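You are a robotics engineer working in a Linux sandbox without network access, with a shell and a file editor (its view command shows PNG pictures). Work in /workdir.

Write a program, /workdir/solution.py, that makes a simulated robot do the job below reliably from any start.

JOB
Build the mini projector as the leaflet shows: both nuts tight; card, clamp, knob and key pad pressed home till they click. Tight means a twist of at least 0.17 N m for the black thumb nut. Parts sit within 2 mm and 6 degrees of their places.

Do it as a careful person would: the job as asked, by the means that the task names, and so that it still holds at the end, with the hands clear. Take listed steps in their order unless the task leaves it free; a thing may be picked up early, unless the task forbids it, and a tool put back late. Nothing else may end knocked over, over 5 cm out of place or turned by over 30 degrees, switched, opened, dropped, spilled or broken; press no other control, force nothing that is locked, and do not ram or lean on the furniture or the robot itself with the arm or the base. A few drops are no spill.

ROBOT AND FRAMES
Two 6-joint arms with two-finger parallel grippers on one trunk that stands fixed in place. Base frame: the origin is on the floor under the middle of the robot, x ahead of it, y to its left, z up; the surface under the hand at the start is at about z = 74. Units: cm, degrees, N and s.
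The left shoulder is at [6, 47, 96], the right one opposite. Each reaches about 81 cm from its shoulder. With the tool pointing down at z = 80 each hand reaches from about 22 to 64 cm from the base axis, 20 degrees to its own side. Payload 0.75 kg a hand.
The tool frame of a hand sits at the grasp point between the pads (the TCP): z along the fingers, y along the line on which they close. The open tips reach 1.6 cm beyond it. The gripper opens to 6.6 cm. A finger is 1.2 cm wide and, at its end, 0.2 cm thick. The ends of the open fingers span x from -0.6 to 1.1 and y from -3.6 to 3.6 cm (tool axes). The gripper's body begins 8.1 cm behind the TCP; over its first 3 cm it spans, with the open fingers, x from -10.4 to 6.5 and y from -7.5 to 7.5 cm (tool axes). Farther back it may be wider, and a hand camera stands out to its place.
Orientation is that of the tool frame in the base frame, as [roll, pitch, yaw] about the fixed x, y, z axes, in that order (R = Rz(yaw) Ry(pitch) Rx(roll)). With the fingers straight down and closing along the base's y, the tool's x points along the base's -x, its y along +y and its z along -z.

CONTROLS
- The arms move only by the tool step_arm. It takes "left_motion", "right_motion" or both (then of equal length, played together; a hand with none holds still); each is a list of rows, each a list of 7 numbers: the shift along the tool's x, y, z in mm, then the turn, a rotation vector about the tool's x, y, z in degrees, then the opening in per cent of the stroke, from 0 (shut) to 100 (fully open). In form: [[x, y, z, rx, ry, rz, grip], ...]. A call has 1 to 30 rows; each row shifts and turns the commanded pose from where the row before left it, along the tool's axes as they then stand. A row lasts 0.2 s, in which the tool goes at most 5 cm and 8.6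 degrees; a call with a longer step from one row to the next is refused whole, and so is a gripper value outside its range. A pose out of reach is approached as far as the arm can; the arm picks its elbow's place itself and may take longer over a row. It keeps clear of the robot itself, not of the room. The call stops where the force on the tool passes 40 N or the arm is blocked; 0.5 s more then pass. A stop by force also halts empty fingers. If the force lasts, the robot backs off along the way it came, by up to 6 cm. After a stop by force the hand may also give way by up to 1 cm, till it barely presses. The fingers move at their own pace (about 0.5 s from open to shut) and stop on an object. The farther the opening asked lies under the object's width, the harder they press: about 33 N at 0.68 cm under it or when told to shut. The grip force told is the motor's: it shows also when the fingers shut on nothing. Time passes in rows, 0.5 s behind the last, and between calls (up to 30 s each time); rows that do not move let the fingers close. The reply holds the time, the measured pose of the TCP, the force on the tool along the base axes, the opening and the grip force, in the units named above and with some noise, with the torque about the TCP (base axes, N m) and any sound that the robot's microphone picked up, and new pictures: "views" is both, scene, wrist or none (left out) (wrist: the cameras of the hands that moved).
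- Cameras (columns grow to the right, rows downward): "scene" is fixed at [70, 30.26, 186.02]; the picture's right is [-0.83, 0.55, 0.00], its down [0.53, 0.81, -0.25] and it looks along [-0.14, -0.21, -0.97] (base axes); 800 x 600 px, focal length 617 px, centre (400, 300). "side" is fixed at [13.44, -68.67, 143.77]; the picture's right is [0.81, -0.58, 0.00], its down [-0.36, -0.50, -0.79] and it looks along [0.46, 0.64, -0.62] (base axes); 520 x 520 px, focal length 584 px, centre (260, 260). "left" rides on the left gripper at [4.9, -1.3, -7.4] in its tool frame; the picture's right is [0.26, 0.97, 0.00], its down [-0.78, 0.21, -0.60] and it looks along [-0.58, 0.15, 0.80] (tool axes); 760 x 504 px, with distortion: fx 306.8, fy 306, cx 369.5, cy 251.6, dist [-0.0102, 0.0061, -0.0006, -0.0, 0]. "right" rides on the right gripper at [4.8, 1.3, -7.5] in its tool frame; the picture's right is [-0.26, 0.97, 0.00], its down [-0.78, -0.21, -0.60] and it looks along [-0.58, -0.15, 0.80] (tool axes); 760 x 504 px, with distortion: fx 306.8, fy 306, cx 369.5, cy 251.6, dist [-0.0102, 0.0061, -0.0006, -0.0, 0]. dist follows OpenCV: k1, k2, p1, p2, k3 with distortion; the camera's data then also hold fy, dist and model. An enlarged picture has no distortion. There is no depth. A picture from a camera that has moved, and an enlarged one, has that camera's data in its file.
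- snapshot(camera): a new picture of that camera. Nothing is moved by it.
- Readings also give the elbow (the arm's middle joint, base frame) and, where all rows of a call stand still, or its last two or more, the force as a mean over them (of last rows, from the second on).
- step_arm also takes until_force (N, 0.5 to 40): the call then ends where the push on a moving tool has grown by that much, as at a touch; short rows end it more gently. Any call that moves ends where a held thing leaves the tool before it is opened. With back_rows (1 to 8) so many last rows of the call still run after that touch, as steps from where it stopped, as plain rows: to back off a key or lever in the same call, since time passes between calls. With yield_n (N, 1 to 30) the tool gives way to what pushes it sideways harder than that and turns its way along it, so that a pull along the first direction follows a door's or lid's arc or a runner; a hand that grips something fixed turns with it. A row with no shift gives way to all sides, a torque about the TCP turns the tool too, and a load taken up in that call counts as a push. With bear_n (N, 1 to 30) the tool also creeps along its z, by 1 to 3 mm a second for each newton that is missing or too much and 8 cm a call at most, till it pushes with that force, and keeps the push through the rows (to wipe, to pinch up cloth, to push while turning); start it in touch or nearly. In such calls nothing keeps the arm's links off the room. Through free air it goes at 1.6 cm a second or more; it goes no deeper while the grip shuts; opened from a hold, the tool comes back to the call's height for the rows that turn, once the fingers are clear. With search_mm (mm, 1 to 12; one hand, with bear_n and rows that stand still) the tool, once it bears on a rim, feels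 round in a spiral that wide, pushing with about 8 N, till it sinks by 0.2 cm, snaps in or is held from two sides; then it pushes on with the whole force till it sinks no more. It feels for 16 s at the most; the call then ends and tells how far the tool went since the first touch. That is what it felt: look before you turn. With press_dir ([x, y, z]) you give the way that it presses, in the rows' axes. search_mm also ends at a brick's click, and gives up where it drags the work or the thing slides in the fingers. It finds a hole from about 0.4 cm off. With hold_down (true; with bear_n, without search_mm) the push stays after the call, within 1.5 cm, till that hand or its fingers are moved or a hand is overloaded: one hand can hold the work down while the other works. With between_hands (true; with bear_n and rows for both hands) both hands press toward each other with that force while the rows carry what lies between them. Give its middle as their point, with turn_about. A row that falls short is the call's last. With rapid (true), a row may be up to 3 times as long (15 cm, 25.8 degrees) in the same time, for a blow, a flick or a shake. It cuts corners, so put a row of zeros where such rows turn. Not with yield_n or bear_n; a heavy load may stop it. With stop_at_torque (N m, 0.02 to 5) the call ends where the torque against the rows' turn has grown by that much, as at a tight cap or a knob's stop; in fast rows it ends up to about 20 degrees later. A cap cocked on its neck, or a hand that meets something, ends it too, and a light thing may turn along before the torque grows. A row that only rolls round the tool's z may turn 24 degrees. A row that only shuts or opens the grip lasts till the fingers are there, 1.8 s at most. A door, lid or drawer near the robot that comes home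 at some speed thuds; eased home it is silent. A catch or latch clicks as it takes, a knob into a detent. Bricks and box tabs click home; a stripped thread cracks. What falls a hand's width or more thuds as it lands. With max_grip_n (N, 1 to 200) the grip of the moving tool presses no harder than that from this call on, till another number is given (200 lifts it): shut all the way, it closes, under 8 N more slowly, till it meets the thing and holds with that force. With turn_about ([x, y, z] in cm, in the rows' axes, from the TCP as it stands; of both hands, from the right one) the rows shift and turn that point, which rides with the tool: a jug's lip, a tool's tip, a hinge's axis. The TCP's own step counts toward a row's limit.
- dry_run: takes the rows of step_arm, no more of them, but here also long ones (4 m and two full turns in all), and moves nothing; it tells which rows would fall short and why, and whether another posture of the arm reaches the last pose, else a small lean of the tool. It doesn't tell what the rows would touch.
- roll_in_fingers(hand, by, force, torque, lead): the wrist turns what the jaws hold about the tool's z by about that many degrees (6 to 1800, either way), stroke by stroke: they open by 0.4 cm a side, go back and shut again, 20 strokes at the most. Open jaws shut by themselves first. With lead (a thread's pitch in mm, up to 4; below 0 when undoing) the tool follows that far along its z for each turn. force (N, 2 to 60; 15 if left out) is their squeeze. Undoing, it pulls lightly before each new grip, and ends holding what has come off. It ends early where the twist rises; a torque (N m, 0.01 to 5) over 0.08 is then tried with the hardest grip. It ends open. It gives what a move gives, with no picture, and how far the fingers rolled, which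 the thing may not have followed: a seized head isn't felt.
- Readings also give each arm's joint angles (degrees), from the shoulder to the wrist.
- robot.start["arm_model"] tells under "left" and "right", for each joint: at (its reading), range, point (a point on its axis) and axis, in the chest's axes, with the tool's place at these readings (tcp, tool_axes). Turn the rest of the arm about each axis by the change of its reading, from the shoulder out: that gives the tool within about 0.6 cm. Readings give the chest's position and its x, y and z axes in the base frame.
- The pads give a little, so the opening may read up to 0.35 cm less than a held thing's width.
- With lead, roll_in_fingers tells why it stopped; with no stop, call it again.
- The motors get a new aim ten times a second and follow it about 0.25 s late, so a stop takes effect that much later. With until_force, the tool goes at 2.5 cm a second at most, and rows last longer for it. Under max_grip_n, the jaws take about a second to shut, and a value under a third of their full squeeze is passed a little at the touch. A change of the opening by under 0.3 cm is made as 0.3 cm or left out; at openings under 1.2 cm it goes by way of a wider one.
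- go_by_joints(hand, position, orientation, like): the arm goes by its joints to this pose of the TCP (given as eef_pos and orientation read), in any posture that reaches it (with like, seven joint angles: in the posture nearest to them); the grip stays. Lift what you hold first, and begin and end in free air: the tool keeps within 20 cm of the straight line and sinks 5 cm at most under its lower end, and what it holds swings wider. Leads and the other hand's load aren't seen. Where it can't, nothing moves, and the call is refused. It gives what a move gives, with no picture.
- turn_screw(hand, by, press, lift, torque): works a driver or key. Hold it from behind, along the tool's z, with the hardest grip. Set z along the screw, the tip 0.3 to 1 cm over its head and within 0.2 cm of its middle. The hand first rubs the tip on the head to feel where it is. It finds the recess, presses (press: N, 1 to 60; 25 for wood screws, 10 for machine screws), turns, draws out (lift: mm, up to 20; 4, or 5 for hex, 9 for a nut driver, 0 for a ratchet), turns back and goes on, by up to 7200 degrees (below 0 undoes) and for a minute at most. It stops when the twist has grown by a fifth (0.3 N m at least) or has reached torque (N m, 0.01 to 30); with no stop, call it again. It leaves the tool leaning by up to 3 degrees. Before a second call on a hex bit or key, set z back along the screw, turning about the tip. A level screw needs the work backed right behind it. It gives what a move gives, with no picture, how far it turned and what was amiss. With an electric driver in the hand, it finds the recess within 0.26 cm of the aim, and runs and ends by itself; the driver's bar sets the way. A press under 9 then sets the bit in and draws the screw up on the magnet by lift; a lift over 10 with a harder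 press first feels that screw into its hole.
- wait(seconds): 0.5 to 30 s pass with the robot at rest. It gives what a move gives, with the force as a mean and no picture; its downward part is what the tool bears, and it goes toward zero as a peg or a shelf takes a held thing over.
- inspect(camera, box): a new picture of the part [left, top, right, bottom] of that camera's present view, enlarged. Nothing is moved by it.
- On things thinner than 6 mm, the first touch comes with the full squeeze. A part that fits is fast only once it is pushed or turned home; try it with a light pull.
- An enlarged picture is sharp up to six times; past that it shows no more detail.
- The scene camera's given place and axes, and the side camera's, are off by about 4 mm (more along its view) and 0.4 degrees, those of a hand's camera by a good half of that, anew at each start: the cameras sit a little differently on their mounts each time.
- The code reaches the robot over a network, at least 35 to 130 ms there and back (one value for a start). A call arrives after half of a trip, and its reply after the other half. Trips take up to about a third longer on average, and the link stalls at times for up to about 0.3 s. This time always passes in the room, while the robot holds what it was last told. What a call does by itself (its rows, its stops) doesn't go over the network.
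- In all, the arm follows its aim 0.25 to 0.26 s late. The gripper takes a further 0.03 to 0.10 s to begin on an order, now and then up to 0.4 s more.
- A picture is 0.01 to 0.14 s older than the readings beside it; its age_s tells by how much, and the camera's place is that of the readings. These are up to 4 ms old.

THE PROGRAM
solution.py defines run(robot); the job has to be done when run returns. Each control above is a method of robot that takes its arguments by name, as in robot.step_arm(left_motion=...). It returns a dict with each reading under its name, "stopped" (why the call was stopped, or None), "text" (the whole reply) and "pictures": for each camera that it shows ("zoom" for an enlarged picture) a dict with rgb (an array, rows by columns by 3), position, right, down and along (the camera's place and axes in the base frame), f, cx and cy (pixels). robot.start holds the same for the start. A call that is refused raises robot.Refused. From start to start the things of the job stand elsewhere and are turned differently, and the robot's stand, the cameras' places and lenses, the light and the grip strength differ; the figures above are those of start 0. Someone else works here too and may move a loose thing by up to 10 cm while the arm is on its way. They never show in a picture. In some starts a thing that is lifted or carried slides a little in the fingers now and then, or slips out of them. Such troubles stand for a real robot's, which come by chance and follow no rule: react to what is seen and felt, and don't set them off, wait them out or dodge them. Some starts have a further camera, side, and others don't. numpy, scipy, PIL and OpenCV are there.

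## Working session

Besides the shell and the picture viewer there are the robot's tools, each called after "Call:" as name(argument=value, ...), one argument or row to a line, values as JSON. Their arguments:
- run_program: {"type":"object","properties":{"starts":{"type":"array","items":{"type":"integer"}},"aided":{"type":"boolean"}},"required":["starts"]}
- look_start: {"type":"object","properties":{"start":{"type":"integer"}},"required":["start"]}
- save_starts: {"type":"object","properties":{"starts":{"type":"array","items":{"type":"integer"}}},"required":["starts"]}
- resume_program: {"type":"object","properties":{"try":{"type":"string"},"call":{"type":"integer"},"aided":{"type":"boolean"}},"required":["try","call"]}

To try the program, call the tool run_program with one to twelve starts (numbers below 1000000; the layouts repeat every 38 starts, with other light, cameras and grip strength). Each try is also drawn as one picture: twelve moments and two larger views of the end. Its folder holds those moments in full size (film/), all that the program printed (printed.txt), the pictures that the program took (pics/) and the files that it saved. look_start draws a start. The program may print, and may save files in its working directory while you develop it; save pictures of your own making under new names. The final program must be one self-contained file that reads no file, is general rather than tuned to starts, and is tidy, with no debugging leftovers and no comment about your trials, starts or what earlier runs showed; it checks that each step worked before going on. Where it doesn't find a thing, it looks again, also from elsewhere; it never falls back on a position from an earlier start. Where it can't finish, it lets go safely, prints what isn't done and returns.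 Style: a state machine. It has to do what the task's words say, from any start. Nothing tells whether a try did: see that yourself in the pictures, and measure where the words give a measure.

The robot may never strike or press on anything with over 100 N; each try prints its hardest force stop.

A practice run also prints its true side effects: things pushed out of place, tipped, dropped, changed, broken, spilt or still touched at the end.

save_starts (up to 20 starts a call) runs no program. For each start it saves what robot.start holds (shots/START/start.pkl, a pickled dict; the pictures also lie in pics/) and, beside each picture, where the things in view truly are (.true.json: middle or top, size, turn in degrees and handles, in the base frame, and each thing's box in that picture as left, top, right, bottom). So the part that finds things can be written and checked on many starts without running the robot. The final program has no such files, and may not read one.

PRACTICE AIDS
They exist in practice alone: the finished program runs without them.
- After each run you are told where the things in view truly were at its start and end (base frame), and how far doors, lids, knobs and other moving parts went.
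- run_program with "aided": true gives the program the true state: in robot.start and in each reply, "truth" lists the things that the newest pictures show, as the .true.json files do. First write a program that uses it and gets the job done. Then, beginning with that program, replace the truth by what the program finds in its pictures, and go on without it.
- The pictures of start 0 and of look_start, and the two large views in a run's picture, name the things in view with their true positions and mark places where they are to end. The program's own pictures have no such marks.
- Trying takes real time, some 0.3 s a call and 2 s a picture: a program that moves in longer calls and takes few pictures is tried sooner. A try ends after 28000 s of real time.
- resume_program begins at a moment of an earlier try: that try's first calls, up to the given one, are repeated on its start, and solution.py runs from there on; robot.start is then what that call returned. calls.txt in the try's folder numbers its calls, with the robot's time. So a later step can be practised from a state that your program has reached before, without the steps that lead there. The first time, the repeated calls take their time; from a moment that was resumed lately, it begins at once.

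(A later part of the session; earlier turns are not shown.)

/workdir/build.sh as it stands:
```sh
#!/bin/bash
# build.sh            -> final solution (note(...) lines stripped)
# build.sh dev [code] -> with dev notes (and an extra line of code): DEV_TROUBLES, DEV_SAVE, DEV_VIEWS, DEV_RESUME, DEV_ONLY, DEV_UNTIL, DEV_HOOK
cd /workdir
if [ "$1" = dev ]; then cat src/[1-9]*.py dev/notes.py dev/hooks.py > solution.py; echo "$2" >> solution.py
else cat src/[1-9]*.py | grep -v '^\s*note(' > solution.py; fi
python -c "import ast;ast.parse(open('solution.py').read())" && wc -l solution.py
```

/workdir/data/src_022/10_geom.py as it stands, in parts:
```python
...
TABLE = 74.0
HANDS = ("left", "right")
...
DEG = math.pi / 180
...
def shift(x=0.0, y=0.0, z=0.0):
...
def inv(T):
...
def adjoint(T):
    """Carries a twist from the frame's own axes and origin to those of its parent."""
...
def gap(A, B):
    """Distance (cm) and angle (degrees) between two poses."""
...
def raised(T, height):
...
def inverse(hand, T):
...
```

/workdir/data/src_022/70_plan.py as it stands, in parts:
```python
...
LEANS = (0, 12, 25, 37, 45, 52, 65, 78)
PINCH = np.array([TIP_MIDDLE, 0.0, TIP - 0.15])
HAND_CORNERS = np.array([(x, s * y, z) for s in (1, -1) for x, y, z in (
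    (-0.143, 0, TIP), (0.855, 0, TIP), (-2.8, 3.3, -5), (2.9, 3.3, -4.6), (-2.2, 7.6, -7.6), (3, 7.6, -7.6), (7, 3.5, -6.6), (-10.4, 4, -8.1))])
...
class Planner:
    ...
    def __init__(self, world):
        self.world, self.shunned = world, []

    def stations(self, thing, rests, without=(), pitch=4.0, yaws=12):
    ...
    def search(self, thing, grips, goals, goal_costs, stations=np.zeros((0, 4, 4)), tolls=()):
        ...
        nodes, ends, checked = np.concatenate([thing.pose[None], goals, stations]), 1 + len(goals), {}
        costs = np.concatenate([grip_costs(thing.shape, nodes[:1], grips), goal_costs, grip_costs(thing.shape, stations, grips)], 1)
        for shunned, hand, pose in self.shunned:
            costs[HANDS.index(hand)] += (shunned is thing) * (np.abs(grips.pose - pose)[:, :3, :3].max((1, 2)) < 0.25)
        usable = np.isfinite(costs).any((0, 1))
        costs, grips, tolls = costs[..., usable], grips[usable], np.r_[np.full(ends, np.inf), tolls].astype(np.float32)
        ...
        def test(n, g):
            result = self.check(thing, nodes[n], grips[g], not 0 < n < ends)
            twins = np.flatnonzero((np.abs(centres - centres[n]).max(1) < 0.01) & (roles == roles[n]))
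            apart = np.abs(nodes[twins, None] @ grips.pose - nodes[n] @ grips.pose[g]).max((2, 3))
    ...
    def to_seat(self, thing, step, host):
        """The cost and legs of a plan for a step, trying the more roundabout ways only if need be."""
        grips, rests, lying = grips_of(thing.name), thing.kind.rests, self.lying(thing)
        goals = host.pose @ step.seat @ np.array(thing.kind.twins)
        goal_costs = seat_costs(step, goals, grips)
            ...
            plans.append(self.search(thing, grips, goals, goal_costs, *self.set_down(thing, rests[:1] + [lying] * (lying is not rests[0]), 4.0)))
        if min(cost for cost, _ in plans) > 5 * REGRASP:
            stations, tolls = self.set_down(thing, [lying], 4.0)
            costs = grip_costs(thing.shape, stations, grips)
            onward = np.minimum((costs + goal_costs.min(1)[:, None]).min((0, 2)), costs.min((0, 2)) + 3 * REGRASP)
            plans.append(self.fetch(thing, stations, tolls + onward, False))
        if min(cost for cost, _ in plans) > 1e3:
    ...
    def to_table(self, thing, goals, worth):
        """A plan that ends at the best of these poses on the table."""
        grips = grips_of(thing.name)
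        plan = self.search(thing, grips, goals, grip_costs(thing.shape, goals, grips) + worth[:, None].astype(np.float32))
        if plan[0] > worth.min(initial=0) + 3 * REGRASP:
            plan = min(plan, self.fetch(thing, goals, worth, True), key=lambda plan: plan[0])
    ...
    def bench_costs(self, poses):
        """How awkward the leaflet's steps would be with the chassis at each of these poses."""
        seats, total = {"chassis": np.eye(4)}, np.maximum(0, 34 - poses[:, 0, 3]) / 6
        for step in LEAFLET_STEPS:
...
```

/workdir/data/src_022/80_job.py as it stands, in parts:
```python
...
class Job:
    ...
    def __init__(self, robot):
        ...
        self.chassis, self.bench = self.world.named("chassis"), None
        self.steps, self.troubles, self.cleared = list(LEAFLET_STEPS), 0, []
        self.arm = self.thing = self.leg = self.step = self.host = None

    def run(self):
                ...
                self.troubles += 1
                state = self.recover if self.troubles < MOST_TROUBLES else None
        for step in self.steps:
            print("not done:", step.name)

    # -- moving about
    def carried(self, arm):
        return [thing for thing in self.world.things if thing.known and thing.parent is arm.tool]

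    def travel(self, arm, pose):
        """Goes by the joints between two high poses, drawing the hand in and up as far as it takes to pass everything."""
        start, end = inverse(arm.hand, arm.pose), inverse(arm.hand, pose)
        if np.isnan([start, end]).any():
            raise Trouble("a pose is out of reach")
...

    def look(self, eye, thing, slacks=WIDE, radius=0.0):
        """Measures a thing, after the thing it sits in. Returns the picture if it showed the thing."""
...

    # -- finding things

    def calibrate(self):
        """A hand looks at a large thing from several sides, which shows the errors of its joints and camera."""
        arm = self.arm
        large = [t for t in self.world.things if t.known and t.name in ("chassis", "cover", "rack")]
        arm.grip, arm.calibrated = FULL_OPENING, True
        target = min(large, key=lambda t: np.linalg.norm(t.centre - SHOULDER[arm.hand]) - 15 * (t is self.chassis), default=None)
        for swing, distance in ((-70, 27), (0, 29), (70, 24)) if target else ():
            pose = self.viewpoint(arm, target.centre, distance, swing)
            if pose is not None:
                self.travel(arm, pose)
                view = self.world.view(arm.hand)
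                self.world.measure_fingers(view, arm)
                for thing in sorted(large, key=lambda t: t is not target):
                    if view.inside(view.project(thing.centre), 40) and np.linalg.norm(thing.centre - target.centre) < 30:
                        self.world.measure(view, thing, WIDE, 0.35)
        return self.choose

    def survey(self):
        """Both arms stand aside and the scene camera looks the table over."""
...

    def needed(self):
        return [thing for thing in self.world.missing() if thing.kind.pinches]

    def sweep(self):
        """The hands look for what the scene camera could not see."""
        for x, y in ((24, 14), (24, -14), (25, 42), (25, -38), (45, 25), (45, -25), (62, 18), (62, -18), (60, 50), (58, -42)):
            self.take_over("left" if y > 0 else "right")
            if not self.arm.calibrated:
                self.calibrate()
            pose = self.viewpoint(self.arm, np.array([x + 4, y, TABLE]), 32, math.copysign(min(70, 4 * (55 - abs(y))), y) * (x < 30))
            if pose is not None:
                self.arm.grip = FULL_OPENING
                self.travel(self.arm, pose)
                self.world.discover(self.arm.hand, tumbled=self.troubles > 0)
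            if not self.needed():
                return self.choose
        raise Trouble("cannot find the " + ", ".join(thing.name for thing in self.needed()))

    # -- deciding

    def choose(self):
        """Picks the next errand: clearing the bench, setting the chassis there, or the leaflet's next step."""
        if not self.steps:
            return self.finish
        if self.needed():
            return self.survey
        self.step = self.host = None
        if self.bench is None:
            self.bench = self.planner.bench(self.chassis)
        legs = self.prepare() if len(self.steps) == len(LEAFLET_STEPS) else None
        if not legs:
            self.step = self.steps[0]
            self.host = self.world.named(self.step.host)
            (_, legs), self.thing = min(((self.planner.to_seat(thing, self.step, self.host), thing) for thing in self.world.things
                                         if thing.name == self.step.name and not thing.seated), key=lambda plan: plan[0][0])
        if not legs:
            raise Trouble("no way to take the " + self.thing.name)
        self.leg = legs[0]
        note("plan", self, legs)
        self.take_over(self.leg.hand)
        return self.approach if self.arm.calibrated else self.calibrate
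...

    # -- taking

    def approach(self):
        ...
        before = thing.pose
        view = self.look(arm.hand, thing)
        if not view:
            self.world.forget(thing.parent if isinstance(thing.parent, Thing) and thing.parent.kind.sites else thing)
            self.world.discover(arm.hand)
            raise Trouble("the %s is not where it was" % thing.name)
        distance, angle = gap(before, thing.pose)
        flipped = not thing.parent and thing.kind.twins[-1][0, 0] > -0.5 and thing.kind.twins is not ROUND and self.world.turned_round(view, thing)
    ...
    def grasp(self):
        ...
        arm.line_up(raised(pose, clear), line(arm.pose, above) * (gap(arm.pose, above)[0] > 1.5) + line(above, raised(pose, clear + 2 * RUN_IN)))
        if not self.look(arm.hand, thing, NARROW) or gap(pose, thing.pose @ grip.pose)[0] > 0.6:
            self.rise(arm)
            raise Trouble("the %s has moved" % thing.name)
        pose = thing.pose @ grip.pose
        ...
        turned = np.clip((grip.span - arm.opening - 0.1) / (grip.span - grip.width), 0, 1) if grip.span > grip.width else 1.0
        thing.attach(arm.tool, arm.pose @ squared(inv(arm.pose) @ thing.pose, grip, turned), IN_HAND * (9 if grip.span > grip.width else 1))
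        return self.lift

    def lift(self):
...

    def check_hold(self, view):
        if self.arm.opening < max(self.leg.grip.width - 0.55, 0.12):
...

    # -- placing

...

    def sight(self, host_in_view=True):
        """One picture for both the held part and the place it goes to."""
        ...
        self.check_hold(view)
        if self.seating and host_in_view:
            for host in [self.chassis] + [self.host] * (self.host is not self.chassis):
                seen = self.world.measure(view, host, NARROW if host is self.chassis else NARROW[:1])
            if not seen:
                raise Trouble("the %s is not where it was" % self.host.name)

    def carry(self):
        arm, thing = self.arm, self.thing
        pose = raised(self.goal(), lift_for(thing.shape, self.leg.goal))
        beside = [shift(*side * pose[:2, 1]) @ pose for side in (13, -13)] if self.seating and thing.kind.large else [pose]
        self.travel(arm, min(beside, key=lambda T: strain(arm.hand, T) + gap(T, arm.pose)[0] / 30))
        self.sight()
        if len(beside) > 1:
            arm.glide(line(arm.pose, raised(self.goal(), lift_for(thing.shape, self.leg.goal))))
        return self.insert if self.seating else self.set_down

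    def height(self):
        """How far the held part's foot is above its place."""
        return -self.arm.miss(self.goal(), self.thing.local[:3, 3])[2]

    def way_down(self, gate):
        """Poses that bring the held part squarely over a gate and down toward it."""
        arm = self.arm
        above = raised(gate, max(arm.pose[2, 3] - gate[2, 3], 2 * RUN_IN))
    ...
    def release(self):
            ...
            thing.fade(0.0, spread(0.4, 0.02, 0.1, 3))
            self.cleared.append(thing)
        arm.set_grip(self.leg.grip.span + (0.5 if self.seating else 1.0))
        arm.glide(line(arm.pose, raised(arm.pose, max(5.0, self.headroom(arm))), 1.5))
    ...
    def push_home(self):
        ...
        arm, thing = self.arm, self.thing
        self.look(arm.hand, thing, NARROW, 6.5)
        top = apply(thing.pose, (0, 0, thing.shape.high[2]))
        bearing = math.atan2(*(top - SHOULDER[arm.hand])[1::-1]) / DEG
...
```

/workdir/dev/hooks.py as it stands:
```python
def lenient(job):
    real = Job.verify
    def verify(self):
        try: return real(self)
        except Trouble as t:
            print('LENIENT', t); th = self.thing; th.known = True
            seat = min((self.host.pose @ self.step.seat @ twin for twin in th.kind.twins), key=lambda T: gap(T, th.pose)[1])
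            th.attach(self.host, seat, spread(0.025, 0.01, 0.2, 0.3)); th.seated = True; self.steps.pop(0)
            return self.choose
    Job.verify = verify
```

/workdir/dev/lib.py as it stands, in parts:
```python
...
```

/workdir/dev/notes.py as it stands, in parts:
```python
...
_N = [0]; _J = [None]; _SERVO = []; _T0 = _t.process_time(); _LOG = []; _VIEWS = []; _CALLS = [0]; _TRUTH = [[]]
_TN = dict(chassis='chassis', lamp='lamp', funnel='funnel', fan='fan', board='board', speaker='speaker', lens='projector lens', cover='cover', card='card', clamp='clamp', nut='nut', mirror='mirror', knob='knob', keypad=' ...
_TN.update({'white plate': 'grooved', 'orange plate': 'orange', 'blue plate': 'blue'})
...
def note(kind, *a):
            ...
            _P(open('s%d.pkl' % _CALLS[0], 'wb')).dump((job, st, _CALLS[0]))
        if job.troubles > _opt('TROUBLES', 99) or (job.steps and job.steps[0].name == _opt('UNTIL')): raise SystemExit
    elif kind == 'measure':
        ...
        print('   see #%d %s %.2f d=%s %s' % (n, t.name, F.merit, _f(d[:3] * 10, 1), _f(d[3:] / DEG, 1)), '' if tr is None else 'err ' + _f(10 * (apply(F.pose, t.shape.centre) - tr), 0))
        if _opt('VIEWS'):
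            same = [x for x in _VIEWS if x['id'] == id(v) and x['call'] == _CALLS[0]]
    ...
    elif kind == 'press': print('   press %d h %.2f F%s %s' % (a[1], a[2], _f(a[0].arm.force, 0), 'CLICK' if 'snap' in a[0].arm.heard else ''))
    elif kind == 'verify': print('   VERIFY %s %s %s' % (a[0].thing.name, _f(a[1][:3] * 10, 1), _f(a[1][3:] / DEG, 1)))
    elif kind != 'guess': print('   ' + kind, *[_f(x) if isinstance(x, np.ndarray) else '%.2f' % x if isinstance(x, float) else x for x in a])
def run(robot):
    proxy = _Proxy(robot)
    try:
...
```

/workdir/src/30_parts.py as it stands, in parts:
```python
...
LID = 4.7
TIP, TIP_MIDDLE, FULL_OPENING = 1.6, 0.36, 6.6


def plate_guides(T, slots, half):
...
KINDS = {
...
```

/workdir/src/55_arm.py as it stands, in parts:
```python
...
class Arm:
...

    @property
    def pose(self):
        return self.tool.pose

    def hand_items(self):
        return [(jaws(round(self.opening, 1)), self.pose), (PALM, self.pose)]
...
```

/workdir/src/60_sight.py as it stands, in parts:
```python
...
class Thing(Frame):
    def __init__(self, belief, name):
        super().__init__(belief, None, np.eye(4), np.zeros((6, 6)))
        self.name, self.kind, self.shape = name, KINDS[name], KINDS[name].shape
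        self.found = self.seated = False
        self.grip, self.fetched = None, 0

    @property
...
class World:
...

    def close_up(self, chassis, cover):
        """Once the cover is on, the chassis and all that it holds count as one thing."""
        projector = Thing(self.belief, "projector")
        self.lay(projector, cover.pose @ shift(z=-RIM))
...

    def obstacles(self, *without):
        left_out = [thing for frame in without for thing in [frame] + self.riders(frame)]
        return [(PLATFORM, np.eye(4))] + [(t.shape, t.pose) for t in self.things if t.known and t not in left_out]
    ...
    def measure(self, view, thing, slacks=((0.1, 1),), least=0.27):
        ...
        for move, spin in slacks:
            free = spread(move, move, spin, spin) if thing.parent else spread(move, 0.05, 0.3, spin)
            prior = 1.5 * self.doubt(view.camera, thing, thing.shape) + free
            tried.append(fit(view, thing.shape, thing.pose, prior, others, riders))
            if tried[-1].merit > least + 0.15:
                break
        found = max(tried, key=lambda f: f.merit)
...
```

```bash
cd /workdir; cat > dev/ed.py <<'E'
def sub(path, old, new, count=1):
    path='/workdir/src/'+[f for f in __import__('os').listdir('/workdir/src') if f.startswith(str(path))][0] if isinstance(path,int) else path
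    s=open(path).read()
    assert old in s, (path, old[:70])
    open(path,'w').write(s.replace(old,new,count))
def between(path, start, end, new):
    path='/workdir/src/'+[f for f in __import__('os').listdir('/workdir/src') if f.startswith(str(path))][0] if isinstance(path,int) else path
    s=open(path).read()
    a=s.index(start); b=s.index(end,a+1) if end else len(s)
    open(path,'w').write(s[:a]+new+s[b:])
E
cd dev; python - <<'E'
from ed import *
between(60,'''        projector = Thing(self.belief, "projector")''','''
    def obstacles''','''        self.things = [thing for thing in self.things if not thing.rides_on(chassis)]
        chassis.become("projector")
''')
sub(60,"def close_up(self, chassis, cover):","def close_up(self, chassis):")
sub(60,'''        self.name, self.kind, self.shape = name, KINDS[name], KINDS[name].shape
        self.found = self.seated = False
        self.grip, self.fetched = None, 0
''','''        self.become(name)
        self.found = self.seated = False
        self.grip, self.fetched, self.shunned = None, 0, []

    def become(self, name):
        self.name, self.kind, self.shape = name, KINDS[name], KINDS[name].shape
''')
sub(70,'''        self.world, self.shunned = world, []
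''','''        self.world = world

    def grips(self, thing):
        """The grips to choose from; the last is the present one, if the thing is held."""
        if not thing.held:
            return grips_of(thing.name)
        pose = inv(squared(thing.local, thing.grip))
        present = np.array([(pose, pose[:3, 1], thing.grip.width, thing.grip.width, 0.0)], GRIP)
        return np.concatenate([grips_of(thing.name), present]).view(np.recarray)

    def start_costs(self, thing, grips):
        """What it costs each hand to take a thing where it is; a grip that has failed costs more."""
        if thing.held:
            costs = np.full((2, 1, len(grips)), np.inf, np.float32)
            costs[HANDS.index(thing.parent.parent.hand), 0, -1] = 0
            return costs
        costs = grip_costs(thing.shape, thing.pose[None], grips)
        for hand, pose in thing.shunned:
            costs[HANDS.index(hand)] += np.abs(grips.pose - pose)[:, :3, :3].max((1, 2)) < 0.25
        return costs
''')
sub(70,'''        costs = np.concatenate([grip_costs(thing.shape, nodes[:1], grips), goal_costs, grip_costs(thing.shape, stations, grips)], 1)
        for shunned, hand, pose in self.shunned:
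            costs[HANDS.index(hand)] += (shunned is thing) * (np.abs(grips.pose - pose)[:, :3, :3].max((1, 2)) < 0.25)
''','''        costs = np.concatenate([self.start_costs(thing, grips), goal_costs, grip_costs(thing.shape, stations, grips)], 1)
''')
sub(70,'''            result = self.check(thing, nodes[n], grips[g], not 0 < n < ends)
''','''            result = (0, 0) if thing.held and n == 0 else self.check(thing, nodes[n], grips[g], not 0 < n < ends)
''')
sub(70,'''        grips, rests, lying = grips_of(thing.name), thing.kind.rests, self.lying(thing)
''','''        grips, rests, lying = self.grips(thing), thing.kind.rests, self.lying(thing)
''')
sub(70,'''        if min(cost for cost, _ in plans) > 5 * REGRASP:
''','''        if min(cost for cost, _ in plans) > goal_costs.min() + 5 * REGRASP * (1 + 2 * thing.fetched) and not thing.held:
''')
sub(70,'''costs.min((0, 2)) + 3 * REGRASP)
            plans.append''','''costs.min((0, 2)) + goal_costs.min() + 3 * REGRASP)
            plans.append''')
sub(70,'''        grips = grips_of(thing.name)
        plan = self.search(thing, grips, goals, grip_costs''','''        grips = self.grips(thing)
        plan = self.search(thing, grips, goals, grip_costs''')
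sub(70,'''        if plan[0] > worth.min(initial=0) + 3 * REGRASP:''','''        if plan[0] > worth.min(initial=0) + 3 * REGRASP and not thing.held:''')
sub(70,'''seats, total = {"chassis": np.eye(4)}, ''','''seats, total = {"chassis": np.eye(4), "projector": np.eye(4)}, ''')
E
cd ..; grep -n "fetch" src/70_plan.py | cut -c1-150
```

```text
18:    """Tool poses in a kind's own frame. Askew grips meet its faces at an angle and only serve to fetch it."""
173:    def fetch(self, thing, goals, worth, final):
198:        if min(cost for cost, _ in plans) > goal_costs.min() + 5 * REGRASP * (1 + 2 * thing.fetched) and not thing.held:
202:            plans.append(self.fetch(thing, stations, tolls + onward, False))
212:            plan = min(plan, self.fetch(thing, goals, worth, True), key=lambda plan: plan[0])
227:            fetch = np.array([np.linalg.norm(thing.centre[:2] - SHOULDER[hand][:2]) for hand in HANDS]) * thing.known
228:            fetch = (np.maximum(fetch - 55, 0) / 8) ** 2
231:            total = total + np.minimum((at_seat + np.minimum(fetch - fetch.min(), REGRASP * (4 if thing.kind.large else 1))[:, None]).min(0), 30)
```

```bash
cd /workdir/dev; python - <<'E'
from ed import *
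sub(60,"self.grip, self.fetched, self.shunned = None, 0, []","self.grip, self.moves, self.shunned = None, 0, []")
sub(70,"5 * REGRASP * (1 + 2 * thing.fetched) and not thing.held:","5 * REGRASP * (1 + thing.moves) and thing.moves < 5 and not thing.held:")
sub(60,'''            free = spread(move, move, spin, spin) if thing.parent else spread(move, 0.05, 0.3, spin)
''','''            free = spread(move, move, spin, spin) if thing.parent else spread(move, 0.05, 0.3, spin)
            if thing.held:
                pivot = adjoint(shift(*-thing.centre) @ thing.parent.pose @ shift(*PINCH))
                free = pivot @ np.diag(np.square([move, move / 3, move, spin * DEG / 3, spin * DEG, spin * DEG / 3])) @ pivot.T
''')
sub(70,'''PINCH = np.array([TIP_MIDDLE, 0.0, TIP - 0.15])
''','')
sub(30,'''TIP, TIP_MIDDLE, FULL_OPENING = 1.6, 0.36, 6.6
''','''TIP, TIP_MIDDLE, FULL_OPENING = 1.6, 0.36, 6.6
PINCH = np.array([TIP_MIDDLE, 0.0, TIP - 0.15])
''')

sub(80,'''        self.steps, self.troubles, self.cleared = list(LEAFLET_STEPS), 0, []
''','''        self.steps, self.troubles, self.fumbles = list(LEAFLET_STEPS), 0, 0
''')
sub(80,'''                state = self.recover if self.troubles < MOST_TROUBLES else None
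        for step in self.steps:
            print("not done:", step.name)
''','''                state = self.recover if self.troubles < MOST_TROUBLES + 5 else None
        print("not done: " + ", ".join(step.name for step in self.steps) if self.steps else "the projector is built")

    @property
    def holding(self):
        return self.thing is not None and self.thing.held

    @property
    def seating(self):
        return self.step is not None and self.leg.final
''')
sub(80,'''    @property
    def seating(self):
        return self.step is not None and self.leg.final

    def sight''','''    def sight''')
sub(80,'''        return [thing for thing in self.world.things if thing.known and thing.parent is arm.tool]
''','''        return [thing for thing in self.world.things if thing.parent is arm.tool]
''')
sub(80,'''        start, end = inverse(arm.hand, arm.pose), inverse(arm.hand, pose)
''','''        if arm.adrift:
            arm.jump(arm.pose)
        start, end = inverse(arm.hand, arm.pose), inverse(arm.hand, pose)
''')
between(80,'''    def look(self, eye''','''    # -- finding things''','''    def peer(self, arm, point, distance, swing=0.0):
        """Brings a hand's camera to see a place; False if it cannot get there."""
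        pose = self.viewpoint(arm, point, distance, swing)
        if pose is not None:
            if not self.carried(arm):
                arm.grip = FULL_OPENING
            self.travel(arm, pose)
        return pose is not None

    def look(self, thing, slacks):
        """Measures a thing, after the thing it sits in. Returns the picture, and which of them is not there."""
        view = self.world.view(self.arm.hand, thing.centre, thing.shape.radius + 2)
        host_seen = not thing.host or self.world.measure(view, thing.host, slacks)
        return view, None if self.world.measure(view, thing, slacks) else thing if host_seen else thing.host

''')
between(80,'''    def calibrate(self):''','''    def survey(self):''','''    def calibrate(self):
        """A hand looks at a large thing from several sides, which shows the errors of its joints and camera."""
        arm = self.arm
        large = [t for t in self.world.things if t.known and t.kind.large and t.name != "leaflet" and not t.parent]
        target = min(large, key=lambda t: np.linalg.norm(t.centre - SHOULDER[arm.hand]) - 15 * (t is self.chassis), default=None)
        for swing, distance in ((-70, 27), (0, 29), (70, 24)) if target else ():
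            if self.peer(arm, target.centre, distance, swing):
                view = self.world.view(arm.hand)
                self.world.measure_fingers(view, arm)
                for thing in sorted(large, key=lambda t: t is not target):
                    if view.inside(view.project(thing.centre), 40) and np.linalg.norm(thing.centre - target.centre) < 30:
                        self.world.measure(view, thing, WIDE, 0.35)
        arm.calibrated = True
        return self.choose

''')
between(80,'''    def needed(self):''','''    # -- taking''','''    def needed(self):
        """The things still to be worked with whose place is not known."""
        names = {step.name for step in self.steps} | {self.chassis.name}
        return [thing for thing in self.world.things if thing.name in names and not thing.known and not thing.seated]

    def sweep(self):
        """The hands look for what the scene camera could not see."""
        for x, y in ((24, 14), (24, -14), (25, 42), (25, -38), (45, 25), (45, -25), (62, 18), (62, -18), (60, 50), (58, -42)):
            self.take_over("left" if y > 0 else "right")
            if not self.arm.calibrated:
                self.calibrate()
            if self.peer(self.arm, np.array([x + 4, y, TABLE]), 32, math.copysign(min(70, 4 * (55 - abs(y))), y) * (x < 30)):
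                self.world.discover(self.arm.hand, tumbled=self.troubles > 0)
            if not self.needed():
                return self.choose
        raise Trouble("cannot find the " + ", ".join(thing.name for thing in self.needed()))

    # -- deciding

    def choose(self):
        """Picks the next errand: clearing the bench, setting the chassis there, or the leaflet's next step."""
        if not self.steps or self.troubles >= MOST_TROUBLES:
            return self.let_go if self.holding else self.finish
        if self.needed():
            return self.survey
        legs = self.carry_on() if self.holding else self.prepare() or self.next_step()
        if not legs:
            if self.holding:
                return self.let_go
            raise Trouble("no way to take the " + self.thing.name)
        self.leg = legs[0]
        note("plan", self, legs)
        self.take_over(self.leg.hand)
        return self.carry if self.holding else self.approach if self.arm.calibrated else self.calibrate

    def prepare(self):
        """The legs of the next carry that sets up the work place, if there is one."""
        self.step = self.host = None
        if len(self.steps) < len(LEAFLET_STEPS):
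            return []
        if self.bench is None:
            self.bench = self.planner.bench(self.chassis)
        loose, hits = self.planner.in_the_way(self.bench[None])
        moving = gap(self.chassis.pose, self.bench)[0] > 3 or gap(self.chassis.pose, self.bench)[1] > 12
        self.world.reserved = [(Shape([box(13, 10, (0, 7), GREY, True)], 5), self.bench)]
        for self.thing, hit in zip(loose, hits[:, 0]):
            if self.thing.moves < 2 and (hit and moving or self.planner.shut_in(self.thing, self.bench)):
                legs = self.planner.aside(self.thing)[1]
                if legs:
                    return legs
        self.thing, self.world.reserved = self.chassis, []
        if moving and not hits.any() and self.chassis.moves < 2:
            return self.planner.to_table(self.chassis, self.bench[None], np.zeros(1))[1]
        return []

    def next_step(self):
        self.step = self.steps[0]
        self.host = self.world.named(self.step.host)
        (_, legs), self.thing = min(((self.planner.to_seat(thing, self.step, self.host), thing) for thing in self.world.things
                                     if thing.name == self.step.name and not thing.seated), key=lambda plan: plan[0][0])
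        return legs

    def carry_on(self):
        """The legs for a thing that is already in the hand: on to its goal, or else down on the table."""
        legs = []
        if self.step and self.fumbles < 2:
            legs = self.planner.to_seat(self.thing, self.step, self.host)[1]
        elif self.thing is self.chassis:
            legs = self.planner.to_table(self.chassis, self.bench[None], np.zeros(1))[1]
        if not legs and self.fumbles < 4:
            self.step, legs = None, self.planner.aside(self.thing)[1]
        return legs

''')
sub(80,'''        view = self.look(arm.hand, thing)
        if not view:
            self.world.forget(thing.parent if isinstance(thing.parent, Thing) and thing.parent.kind.sites else thing)
            self.world.discover(arm.hand)
            raise Trouble("the %s is not where it was" % thing.name)
''','''        view, gone = self.look(thing, WIDE)
        if gone:
            self.world.forget(gone)
            self.world.discover(arm.hand)
            raise Trouble("the %s is not where it was" % gone.name)
''')
sub(80,'''        if not self.look(arm.hand, thing, NARROW) or gap(pose, thing.pose @ grip.pose)[0] > 0.6:
            self.rise(arm)
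''','''        if self.look(thing, NARROW)[1] or gap(pose, thing.pose @ grip.pose)[0] > 0.6:
''')
sub(80,'''IN_HAND * (9 if grip.span > grip.width else 1))
''','''IN_HAND * (9 if grip.span > grip.width else 1))
        thing.grip, self.fumbles = grip, 0
''')
between(80,'''    def check_hold(self, view):''','''    # -- placing''','''    def fingers_full(self):
        return self.arm.opening > max(self.thing.grip.width - 0.55, 0.12)

    def check_hold(self, view):
        if not self.fingers_full():
            raise Trouble("the %s has left the fingers" % self.thing.name)
        if not self.world.measure(view, self.thing, NARROW + ((0.8, 30),), 0.2):
            raise Trouble("the %s does not show in the fingers" % self.thing.name)

''')
between(80,'''        if self.seating and host_in_view:''','''    def height(self):''','''        if self.seating and host_in_view:
            if not self.world.measure(view, self.chassis, NARROW):
                self.world.forget(self.chassis)
                raise Trouble("the %s is not where it was" % self.chassis.name)
            if self.host is not self.chassis:
                self.world.measure(view, self.host, NARROW[:1])

    def carry(self):
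        """Brings the part over its goal. If it has slid in the fingers, the plan is made anew."""
        arm, thing = self.arm, self.thing
        pose = raised(self.goal(), lift_for(thing.shape, self.leg.goal))
        beside = [shift(*side * pose[:2, 1]) @ pose for side in (13, -13)] if self.seating and thing.kind.large else [pose]
        self.travel(arm, min(beside, key=lambda T: strain(arm.hand, T) + gap(T, arm.pose)[0] / 30))
        self.sight()
        distance, angle = gap(inv(squared(thing.local, thing.grip)), self.leg.grip.pose)
        if (distance > 0.45 or angle > 8) and self.fumbles < 3:
            self.fumbles += 0.5
            return self.choose
        if len(beside) > 1:
            arm.glide(line(arm.pose, raised(self.goal(), lift_for(thing.shape, self.leg.goal))))
        return self.insert if self.seating else self.set_down

''')
sub(80,'''            self.cleared.append(thing)
''','''            thing.moves += 1
''')
sub(80,'''        self.look(arm.hand, thing, NARROW, 6.5)
''','''        self.look(thing, NARROW)
''')
between(80,'''    def verify(self):''','''def run(robot)''','''    def verify(self):
        """Looks whether the part sits in its place, from other sides too if the first picture does not tell."""
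        arm, thing, verdict = self.arm, self.thing, None
        twin = min(thing.kind.twins, key=lambda T: gap(self.step.seat @ T, thing.local)[1])
        for swing in (None, 60, -60, 0):
            if verdict is None and (swing is None or self.peer(arm, thing.centre, 22, swing)):
                view = self.world.view(arm.hand, thing.centre, 12 if thing.kind.large else 6.5)
                self.world.measure(view, self.chassis, NARROW[:1] if thing.kind.large else NARROW)
                verdict = self.world.sits(view, thing, self.host.pose @ self.step.seat @ twin)
        if not verdict:
            if verdict is None:
                self.world.forget(thing)
            raise Trouble("the %s does not sit right" % thing.name)
        thing.attach(self.host, self.host.pose @ self.step.seat @ twin, spread(0.025, 0.01, 0.2, 0.3))
        thing.seated = True
        if self.steps.pop(0).name == "cover":
            self.world.close_up(self.chassis)
        return self.choose

    # -- when something went wrong

    def recover(self):
        """Gets the hand clear. What it still holds, it keeps."""
        arm, thing = self.arm, self.thing
        if arm is None:
            return self.choose
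        arm.set_grip(arm.grip)
        if self.holding and not self.fingers_full():
            self.world.forget(thing)
        if self.carried(arm):
            self.fumbles += 1
        else:
            arm.set_grip(max(arm.grip, arm.opening + 0.6), max_grip_n=200)
        if self.leg and thing:
            thing.shunned.append((self.leg.hand, self.leg.grip.pose))
        self.rise(arm)
        return self.choose

    def let_go(self):
        """Lowers what is held till it touches a free part of the table, and opens the fingers."""
        thing = self.thing
        self.take_over(thing.parent.parent.hand)
        arm = self.arm
        spots = np.array([(x, y) for x in range(24, 60, 3) for y in range(-36, 46, 3)], float)
        poses = np.array([shift(*spot - thing.centre[:2]) @ arm.pose for spot in spots])
        room = np.minimum(self.world.room(spots, thing) - thing.shape.radius, 4)
        self.travel(arm, poses[np.argmax(room - strain(arm.hand, poses))])
        low = raised(arm.pose, self.headroom(arm) - (TRAVEL_HEIGHT - TABLE) - 0.3)
        arm.play(arm.rows_to(arm.aims_along([arm.angles(pose) for pose in line(arm.pose, low, 1.0)])), until_force=12)
        self.world.forget(thing)
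        arm.set_grip(arm.opening + 1.0)
        self.rise(arm)
        return self.choose

    def finish(self):
        for arm in self.arms.values():
            self.park(arm)


''')
# dev notes
N='/workdir/dev/notes.py'
sub(N,'''    elif kind == 'verify': print('   VERIFY %s %s %s' % (a[0].thing.name, _f(a[1][:3] * 10, 1), _f(a[1][3:] / DEG, 1)))
''','''    elif kind == 'verify':
        t, v, snug, loose, e = a; n = _shot('%s %.2f' % (t.name, loose.merit), v, t.shape, loose.pose); _keep(n, t, v, loose)
        print('   VERIFY #%d %s snug %.2f loose %.2f %s %s' % (n, t.name, snug.merit, loose.merit, _f(e[:3] * 10, 1), _f(e[3:] / DEG, 1)))
''')
between(N,'''        if _opt('VIEWS'):''','''    elif kind == 'fingers\'''','''        _keep(n, t, v, F)
''')
sub(N,'''def note(kind, *a):''','''def _keep(n, t, v, F):
    if _opt('VIEWS'):
        w = _J[0].world; same = [x for x in _VIEWS if x['id'] == id(v) and x['call'] == _CALLS[0]]
        _VIEWS.append(dict(n=n, id=id(v), call=_CALLS[0], jpg=same[0]['jpg'] if same else cv2.imencode('.jpg', v.rgb, [1, 94, cv2.IMWRITE_JPEG_SAMPLING_FACTOR, 0x111111])[1], f=v.f, centre=v.centre, camera=v.pose, name=t.name, pose=t.pose,
                       parent=type(t.parent).__name__, doubt=w.doubt(v.camera, t, t.shape), fit=F.pose, merit=F.merit, truth=_TRUTH[0], others=[(_ref(s), T) for s, T in w.occluders(v, t)], riders=[(x.name, inv(t.pose) @ x.pose) for x in w.riders(t)]))
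_LAST = {}
def _moved(truth):
    job = _J[0]
    for x in truth:
        c = np.array(x['centre']); old = _LAST.setdefault(x['name'], [])
        if old and min(np.linalg.norm(c - o) for o in old) > 0.45 and not (job and job.holding and _TN.get(job.thing.name, '#') in x['name']):
            print('   TRUTH c%d %s %s -> %s tilt %s yaw %s' % (_CALLS[0], x['name'], _f(min(old, key=lambda o: np.linalg.norm(c - o)), 1), _f(c, 1), x.get('tilt'), x.get('yaw')))
    for name in {x['name'] for x in truth}:
        if not (job and job.holding and _TN.get(job.thing.name, '#') in name): _LAST[name] = [np.array(x['centre']) for x in truth if x['name'] == name] + (_LAST[name][:3] if 'groov' in name else [])
def note(kind, *a):''')
sub(N,'''_TRUTH[0] = r['truth']
''','''_TRUTH[0] = r['truth']; _moved(r['truth'])
''')
sub(N,'''        if job.troubles > _opt('TROUBLES', 99) or''','''        if a[1] == 'choose': _flush()
        if job.troubles > _opt('TROUBLES', 99) or _CALLS[0] > _opt('CALLS', 1600) or''')
sub(N,"knob='knob', keypad='key')","knob='knob', keypad='key', projector='#')")
E
cd ..; : > dev/hooks.py; ./build.sh dev "DEV_TROUBLES=6; DEV_SAVE=1; DEV_VIEWS=1; DEV_UNTIL='nut'"; cat dev/t_survey.py dev/t_plan.py dev/fake.py
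```

```text
2332 solution.py
from fake import *
import lib,sys,time
NAMES={'projector chassis':'chassis','finned lamp block':'lamp','reflector funnel':'funnel','grooved lens plate':'white plate','orange heat filter':'orange plate','blue picture panel':'blue plate','green framed mirror':'mirror','cooling fan':'fan','green main board':'board','speaker':'speaker','projector lens':'lens','white projector cover':'cover','red driver card':'card','yellow lens clamp':'clamp','black thumb nut':'nut'}
LOG=[]
lib.note=lambda *a:LOG.append(a[:2]+a[3:])
def check(w,s):
    out=[]
    for t in things(s):
        c=[x for x in w.things if x.name==NAMES[t['name']] and x.known]
        if not c: continue
        x=min(c,key=lambda x:np.linalg.norm(x.centre-t['centre'])); e=np.linalg.norm(x.centre-t['centre']); per=360/(len(x.kind.twins) if x.name!='lens' else 1)
        a=(heading(x.pose)-t['yaw']+per/2)%per-per/2
        if e>1.2 or (abs(a)>6 and x.name!='nut'): out.append('%s %.1f %.0f'%(x.name,e,a))
    return out
if __name__=='__main__':
  ims=[]
  for s in map(int,sys.argv[1].split(',')):
    r=Fake(s); w=World(r); LOG.clear()
    for h in HANDS: w.arms[h].follow(r.q[h])
    t=time.time(); w.discover('scene'); print(s,'%.1fs'%(time.time()-t),r.n,'missing',[t.name for t in w.missing()],'bad',check(w,s))
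    print('  ',' '.join('%s %.2f'%(a[1],a[3]) for a in LOG if a[0]=='enter'))
    if len(sys.argv)>2:
        for a in LOG:
            if a[0]=='guess' and a[2].merit>.2: print('    ',a[1],a[2].pose[:2,3].round(0),round(heading(a[2].pose)),'%.2f %.2f %.2f'%(a[2].merit,a[3],a[4]))
    v=w.view('scene'); im=gam(v.rgb)
    for t in w.things:
        if t.known: overlay(v,t.shape,t.pose,im=im)
    ims.append(im)
  sheet(ims,2)
from t_survey import *
RN={v:k for k,v in NAMES.items()}
def truth_world(s):
    st=pickle.load(open(f'/workdir/shots/{s}/start.pkl','rb')); r=types.SimpleNamespace(start=st); w=World(r); v=View(st['pictures']['scene'],w.cameras['scene'])
    w.table=cv2.convexHull(table_outline(v).astype(np.float32))[:,0]
    for t in things(s):
        x=next(x for x in w.missing() if x.name==NAMES[t['name']]); rest=x.kind.rests[1 if t['tilt']>45 else 0]
        P=turn(2,t['yaw'])@rest; P[2,3]+=t['foot_top_z'][0]-74; P=shift(*(np.array(t['centre'])-apply(P,x.shape.centre))[:2])@P; x.attach(None,P,ON_TABLE); x.known=True
    for h,c,T in (('rack','mirror',shift(2,0,-.6)),('stand','card',shift(z=-.5))):
        x=w.named(h); x.attach(None,w.named(c).pose@T,ON_TABLE); x.known=True
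    f=f'/workdir/data/rest{s}.pkl'
    import os
    if not os.path.exists(f):
        w.view=lambda eye,c=None,r=0:View(st['pictures'][eye],w.cameras[eye]); w.discover('scene')
        pickle.dump([(i,t.pose) for i,t in enumerate(w.things) if t.known and (t.name in('leaflet','cradle','keypad','knob') or t is w.things[-1])],open(f,'wb'))
    for i,P in pickle.load(open(f,'rb')):
        if w.things[i].name=='leaflet' or (w.things[i].name!='nut' and P[0,3]<55): w.things[i].attach(None,P,ON_TABLE); w.things[i].known=True
    if not w.things[-1].known: w.things[-1].attach(None,shift(40,-42,74),ON_TABLE); w.things[-1].known=True
    return w
def fmt(legs): return '+'.join('%s%.0f%s'%(l.hand[0],math.acos(min(1,-(l.goal@l.grip.pose)[2,2]))/DEG,'~' if l.grip.span>l.grip.width else '') for l in legs)
def dry(s,verbose=False):
    w=truth_world(s); p=Planner(w); c=w.named('chassis'); t0=time.time(); LOG.clear(); out=[]; n=0
    B=p.bench(c); b=[a for a in LOG if a[0]=='bench'][0]
    out.append('%d bench %.0f>%.0f %.1fs'%(s,b[1],LB[-1],time.time()-t0))
    if B is not None:
        w.reserved=[(c.shape,B)]; loose,hits=p.in_the_way(B[None])
        for x,h in zip(loose,hits):
            if h[0]:
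                cost,legs=p.aside(x); n+=1; out+=["aside %s %.1f"%(x.name,cost)]*int(cost>6)
                if legs: x.local=legs[-1].goal
        w.reserved=[]; cost,legs=p.to_table(c,B[None],np.zeros(1)); out.append('move %.1f %s (%.0f,%.0f,%.0f)'%(cost,fmt(legs),*B[:2,3],heading(B))); c.local=B; n+=1
    for st in LEAFLET_STEPS:
        host=w.named(st.host); x=next((x for x in w.things if x.name==st.name and not x.seated and x.known),None)
        if x is None: continue
        for k in range(3):
            cost,legs=p.to_seat(x,st,host); n+=len(legs)
            if verbose or cost>11: out.append('%s %.1f %s'%(st.name,cost,fmt(legs)))
            if not legs or legs[-1].final: break
            x.attach(None,legs[-1].goal,ON_TABLE)
        x.attach(host,host.pose@st.seat,IN_HOLDER); x.seated=True
    print(' | '.join(out),'| legs',n,'%.0fs'%(time.time()-t0),[t.name for t in w.missing()] if verbose else '',flush=True)
LB=[]
def _n(*a):
    LOG.append(a[:2]+a[3:])
    if a[0]=='bench': LB.append(a[2])
lib.note=_n
if __name__=='__main__':
    for s in eval(sys.argv[1]): dry(s,len(sys.argv)>2)
from dbg import *
class Fake:
    """offline robot: scene snapshots/zooms from a stored mosaic"""
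    Refused=RuntimeError
    def __init__(s,n):
        d=f'/workdir/data/survey_start{n}'; L=pickle.load(open(d+'/log.pkl','rb')); s.start=L['start']; s.q=L['q']
        fs=sorted(glob.glob(d+'/pics/*zoom.png')); s.P=P=[load(f) for f in fs]; T=[p['rgb'].astype(np.float32) for p in P[:16]]
        A=[];b=[]
        for j in range(4):
            for i in range(4):
                k=4*j+i
                for k2,e1,e2 in ((k+1,T[k][:,-2:],T[(k+1)%16][:,:2]) if i<3 else (None,)*3,(k+4,T[k][-2:],T[(k+4)%16][:2]) if j<3 else (None,)*3):
                    if k2: r=np.zeros(16); r[k]=1; r[k2]=-1; A.append(r); b.append(np.log(e2.mean((0,1))/e1.mean((0,1))))
        g=np.exp(np.linalg.lstsq(np.array(A),np.array(b),rcond=None)[0])
        s.M=np.vstack([np.hstack([(T[4*j+i]*g[4*j+i]).clip(0,255).astype(np.uint8) for i in range(4)]) for j in range(4)]); s.n=0
    def inspect(s,camera,box):
        l,t,r,b=box; p=dict(s.P[0]); k=800/(r-l); s.n+=1
        p.update(rgb=cv2.resize(s.M[4*t:4*b,4*l:4*r],(800,int(round((b-t)*k))),interpolation=cv2.INTER_AREA if k<4 else cv2.INTER_LINEAR),f=p['f']/4*k,cx=(400-l)*k,cy=(300-t)*k)
        return dict(pictures=dict(zoom=p))
```

```bash
cd /workdir/dev; export OMP_NUM_THREADS=1 OPENBLAS_NUM_THREADS=1; sed -i 's/x.known=True/x.found=True/g; s/w.things\[i\].known=True/w.things[i].found=True/; s/w.things\[-1\].known=True/w.things[-1].found=True/' t_plan.py; ls ../data | head -50 | tr '\n' ' '; python t_survey.py 1,3 2>&1 | tail -8
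```

```text
cal.pkl cal_start1 cal_start22 cal_start23 chassis_ba.pkl close_start3 grip_start0 leaf noise.pkl rest0.pkl rest1.pkl rest10.pkl rest11.pkl rest12.pkl rest13.pkl rest14.pkl rest15.pkl rest16.pkl rest17.pkl rest18.pkl rest19.pkl rest2.pkl rest20.pkl rest21.pkl rest22.pkl rest23.pkl rest24.pkl rest25.pkl rest26.pkl rest27.pkl rest28.pkl rest29.pkl rest3.pkl rest30.pkl rest31.pkl rest32.pkl rest33.pkl rest34.pkl rest35.pkl rest36.pkl rest37.pkl rest4.pkl rest5.pkl rest6.pkl rest7.pkl rest8.pkl rest9.pkl src_022 survey_start1 survey_start21 1 9.3s 19 missing [] bad []
   leaflet 0.48 cover 0.64 rack 0.61 chassis 0.56 stand 0.64 nut 0.61 funnel 0.53 board 0.52 speaker 0.51 lamp 0.48 cradle 0.47 keypad 0.47 fan 0.47 clamp 0.45 nut 0.44 knob 0.38 lens 0.38
3 8.4s 18 missing [] bad []
   leaflet 0.53 cover 0.72 chassis 0.65 rack 0.62 funnel 0.69 stand 0.69 cradle 0.65 fan 0.64 board 0.63 nut 0.58 keypad 0.51 clamp 0.50 nut 0.47 speaker 0.46 knob 0.44 lamp 0.41 lens 0.38
```

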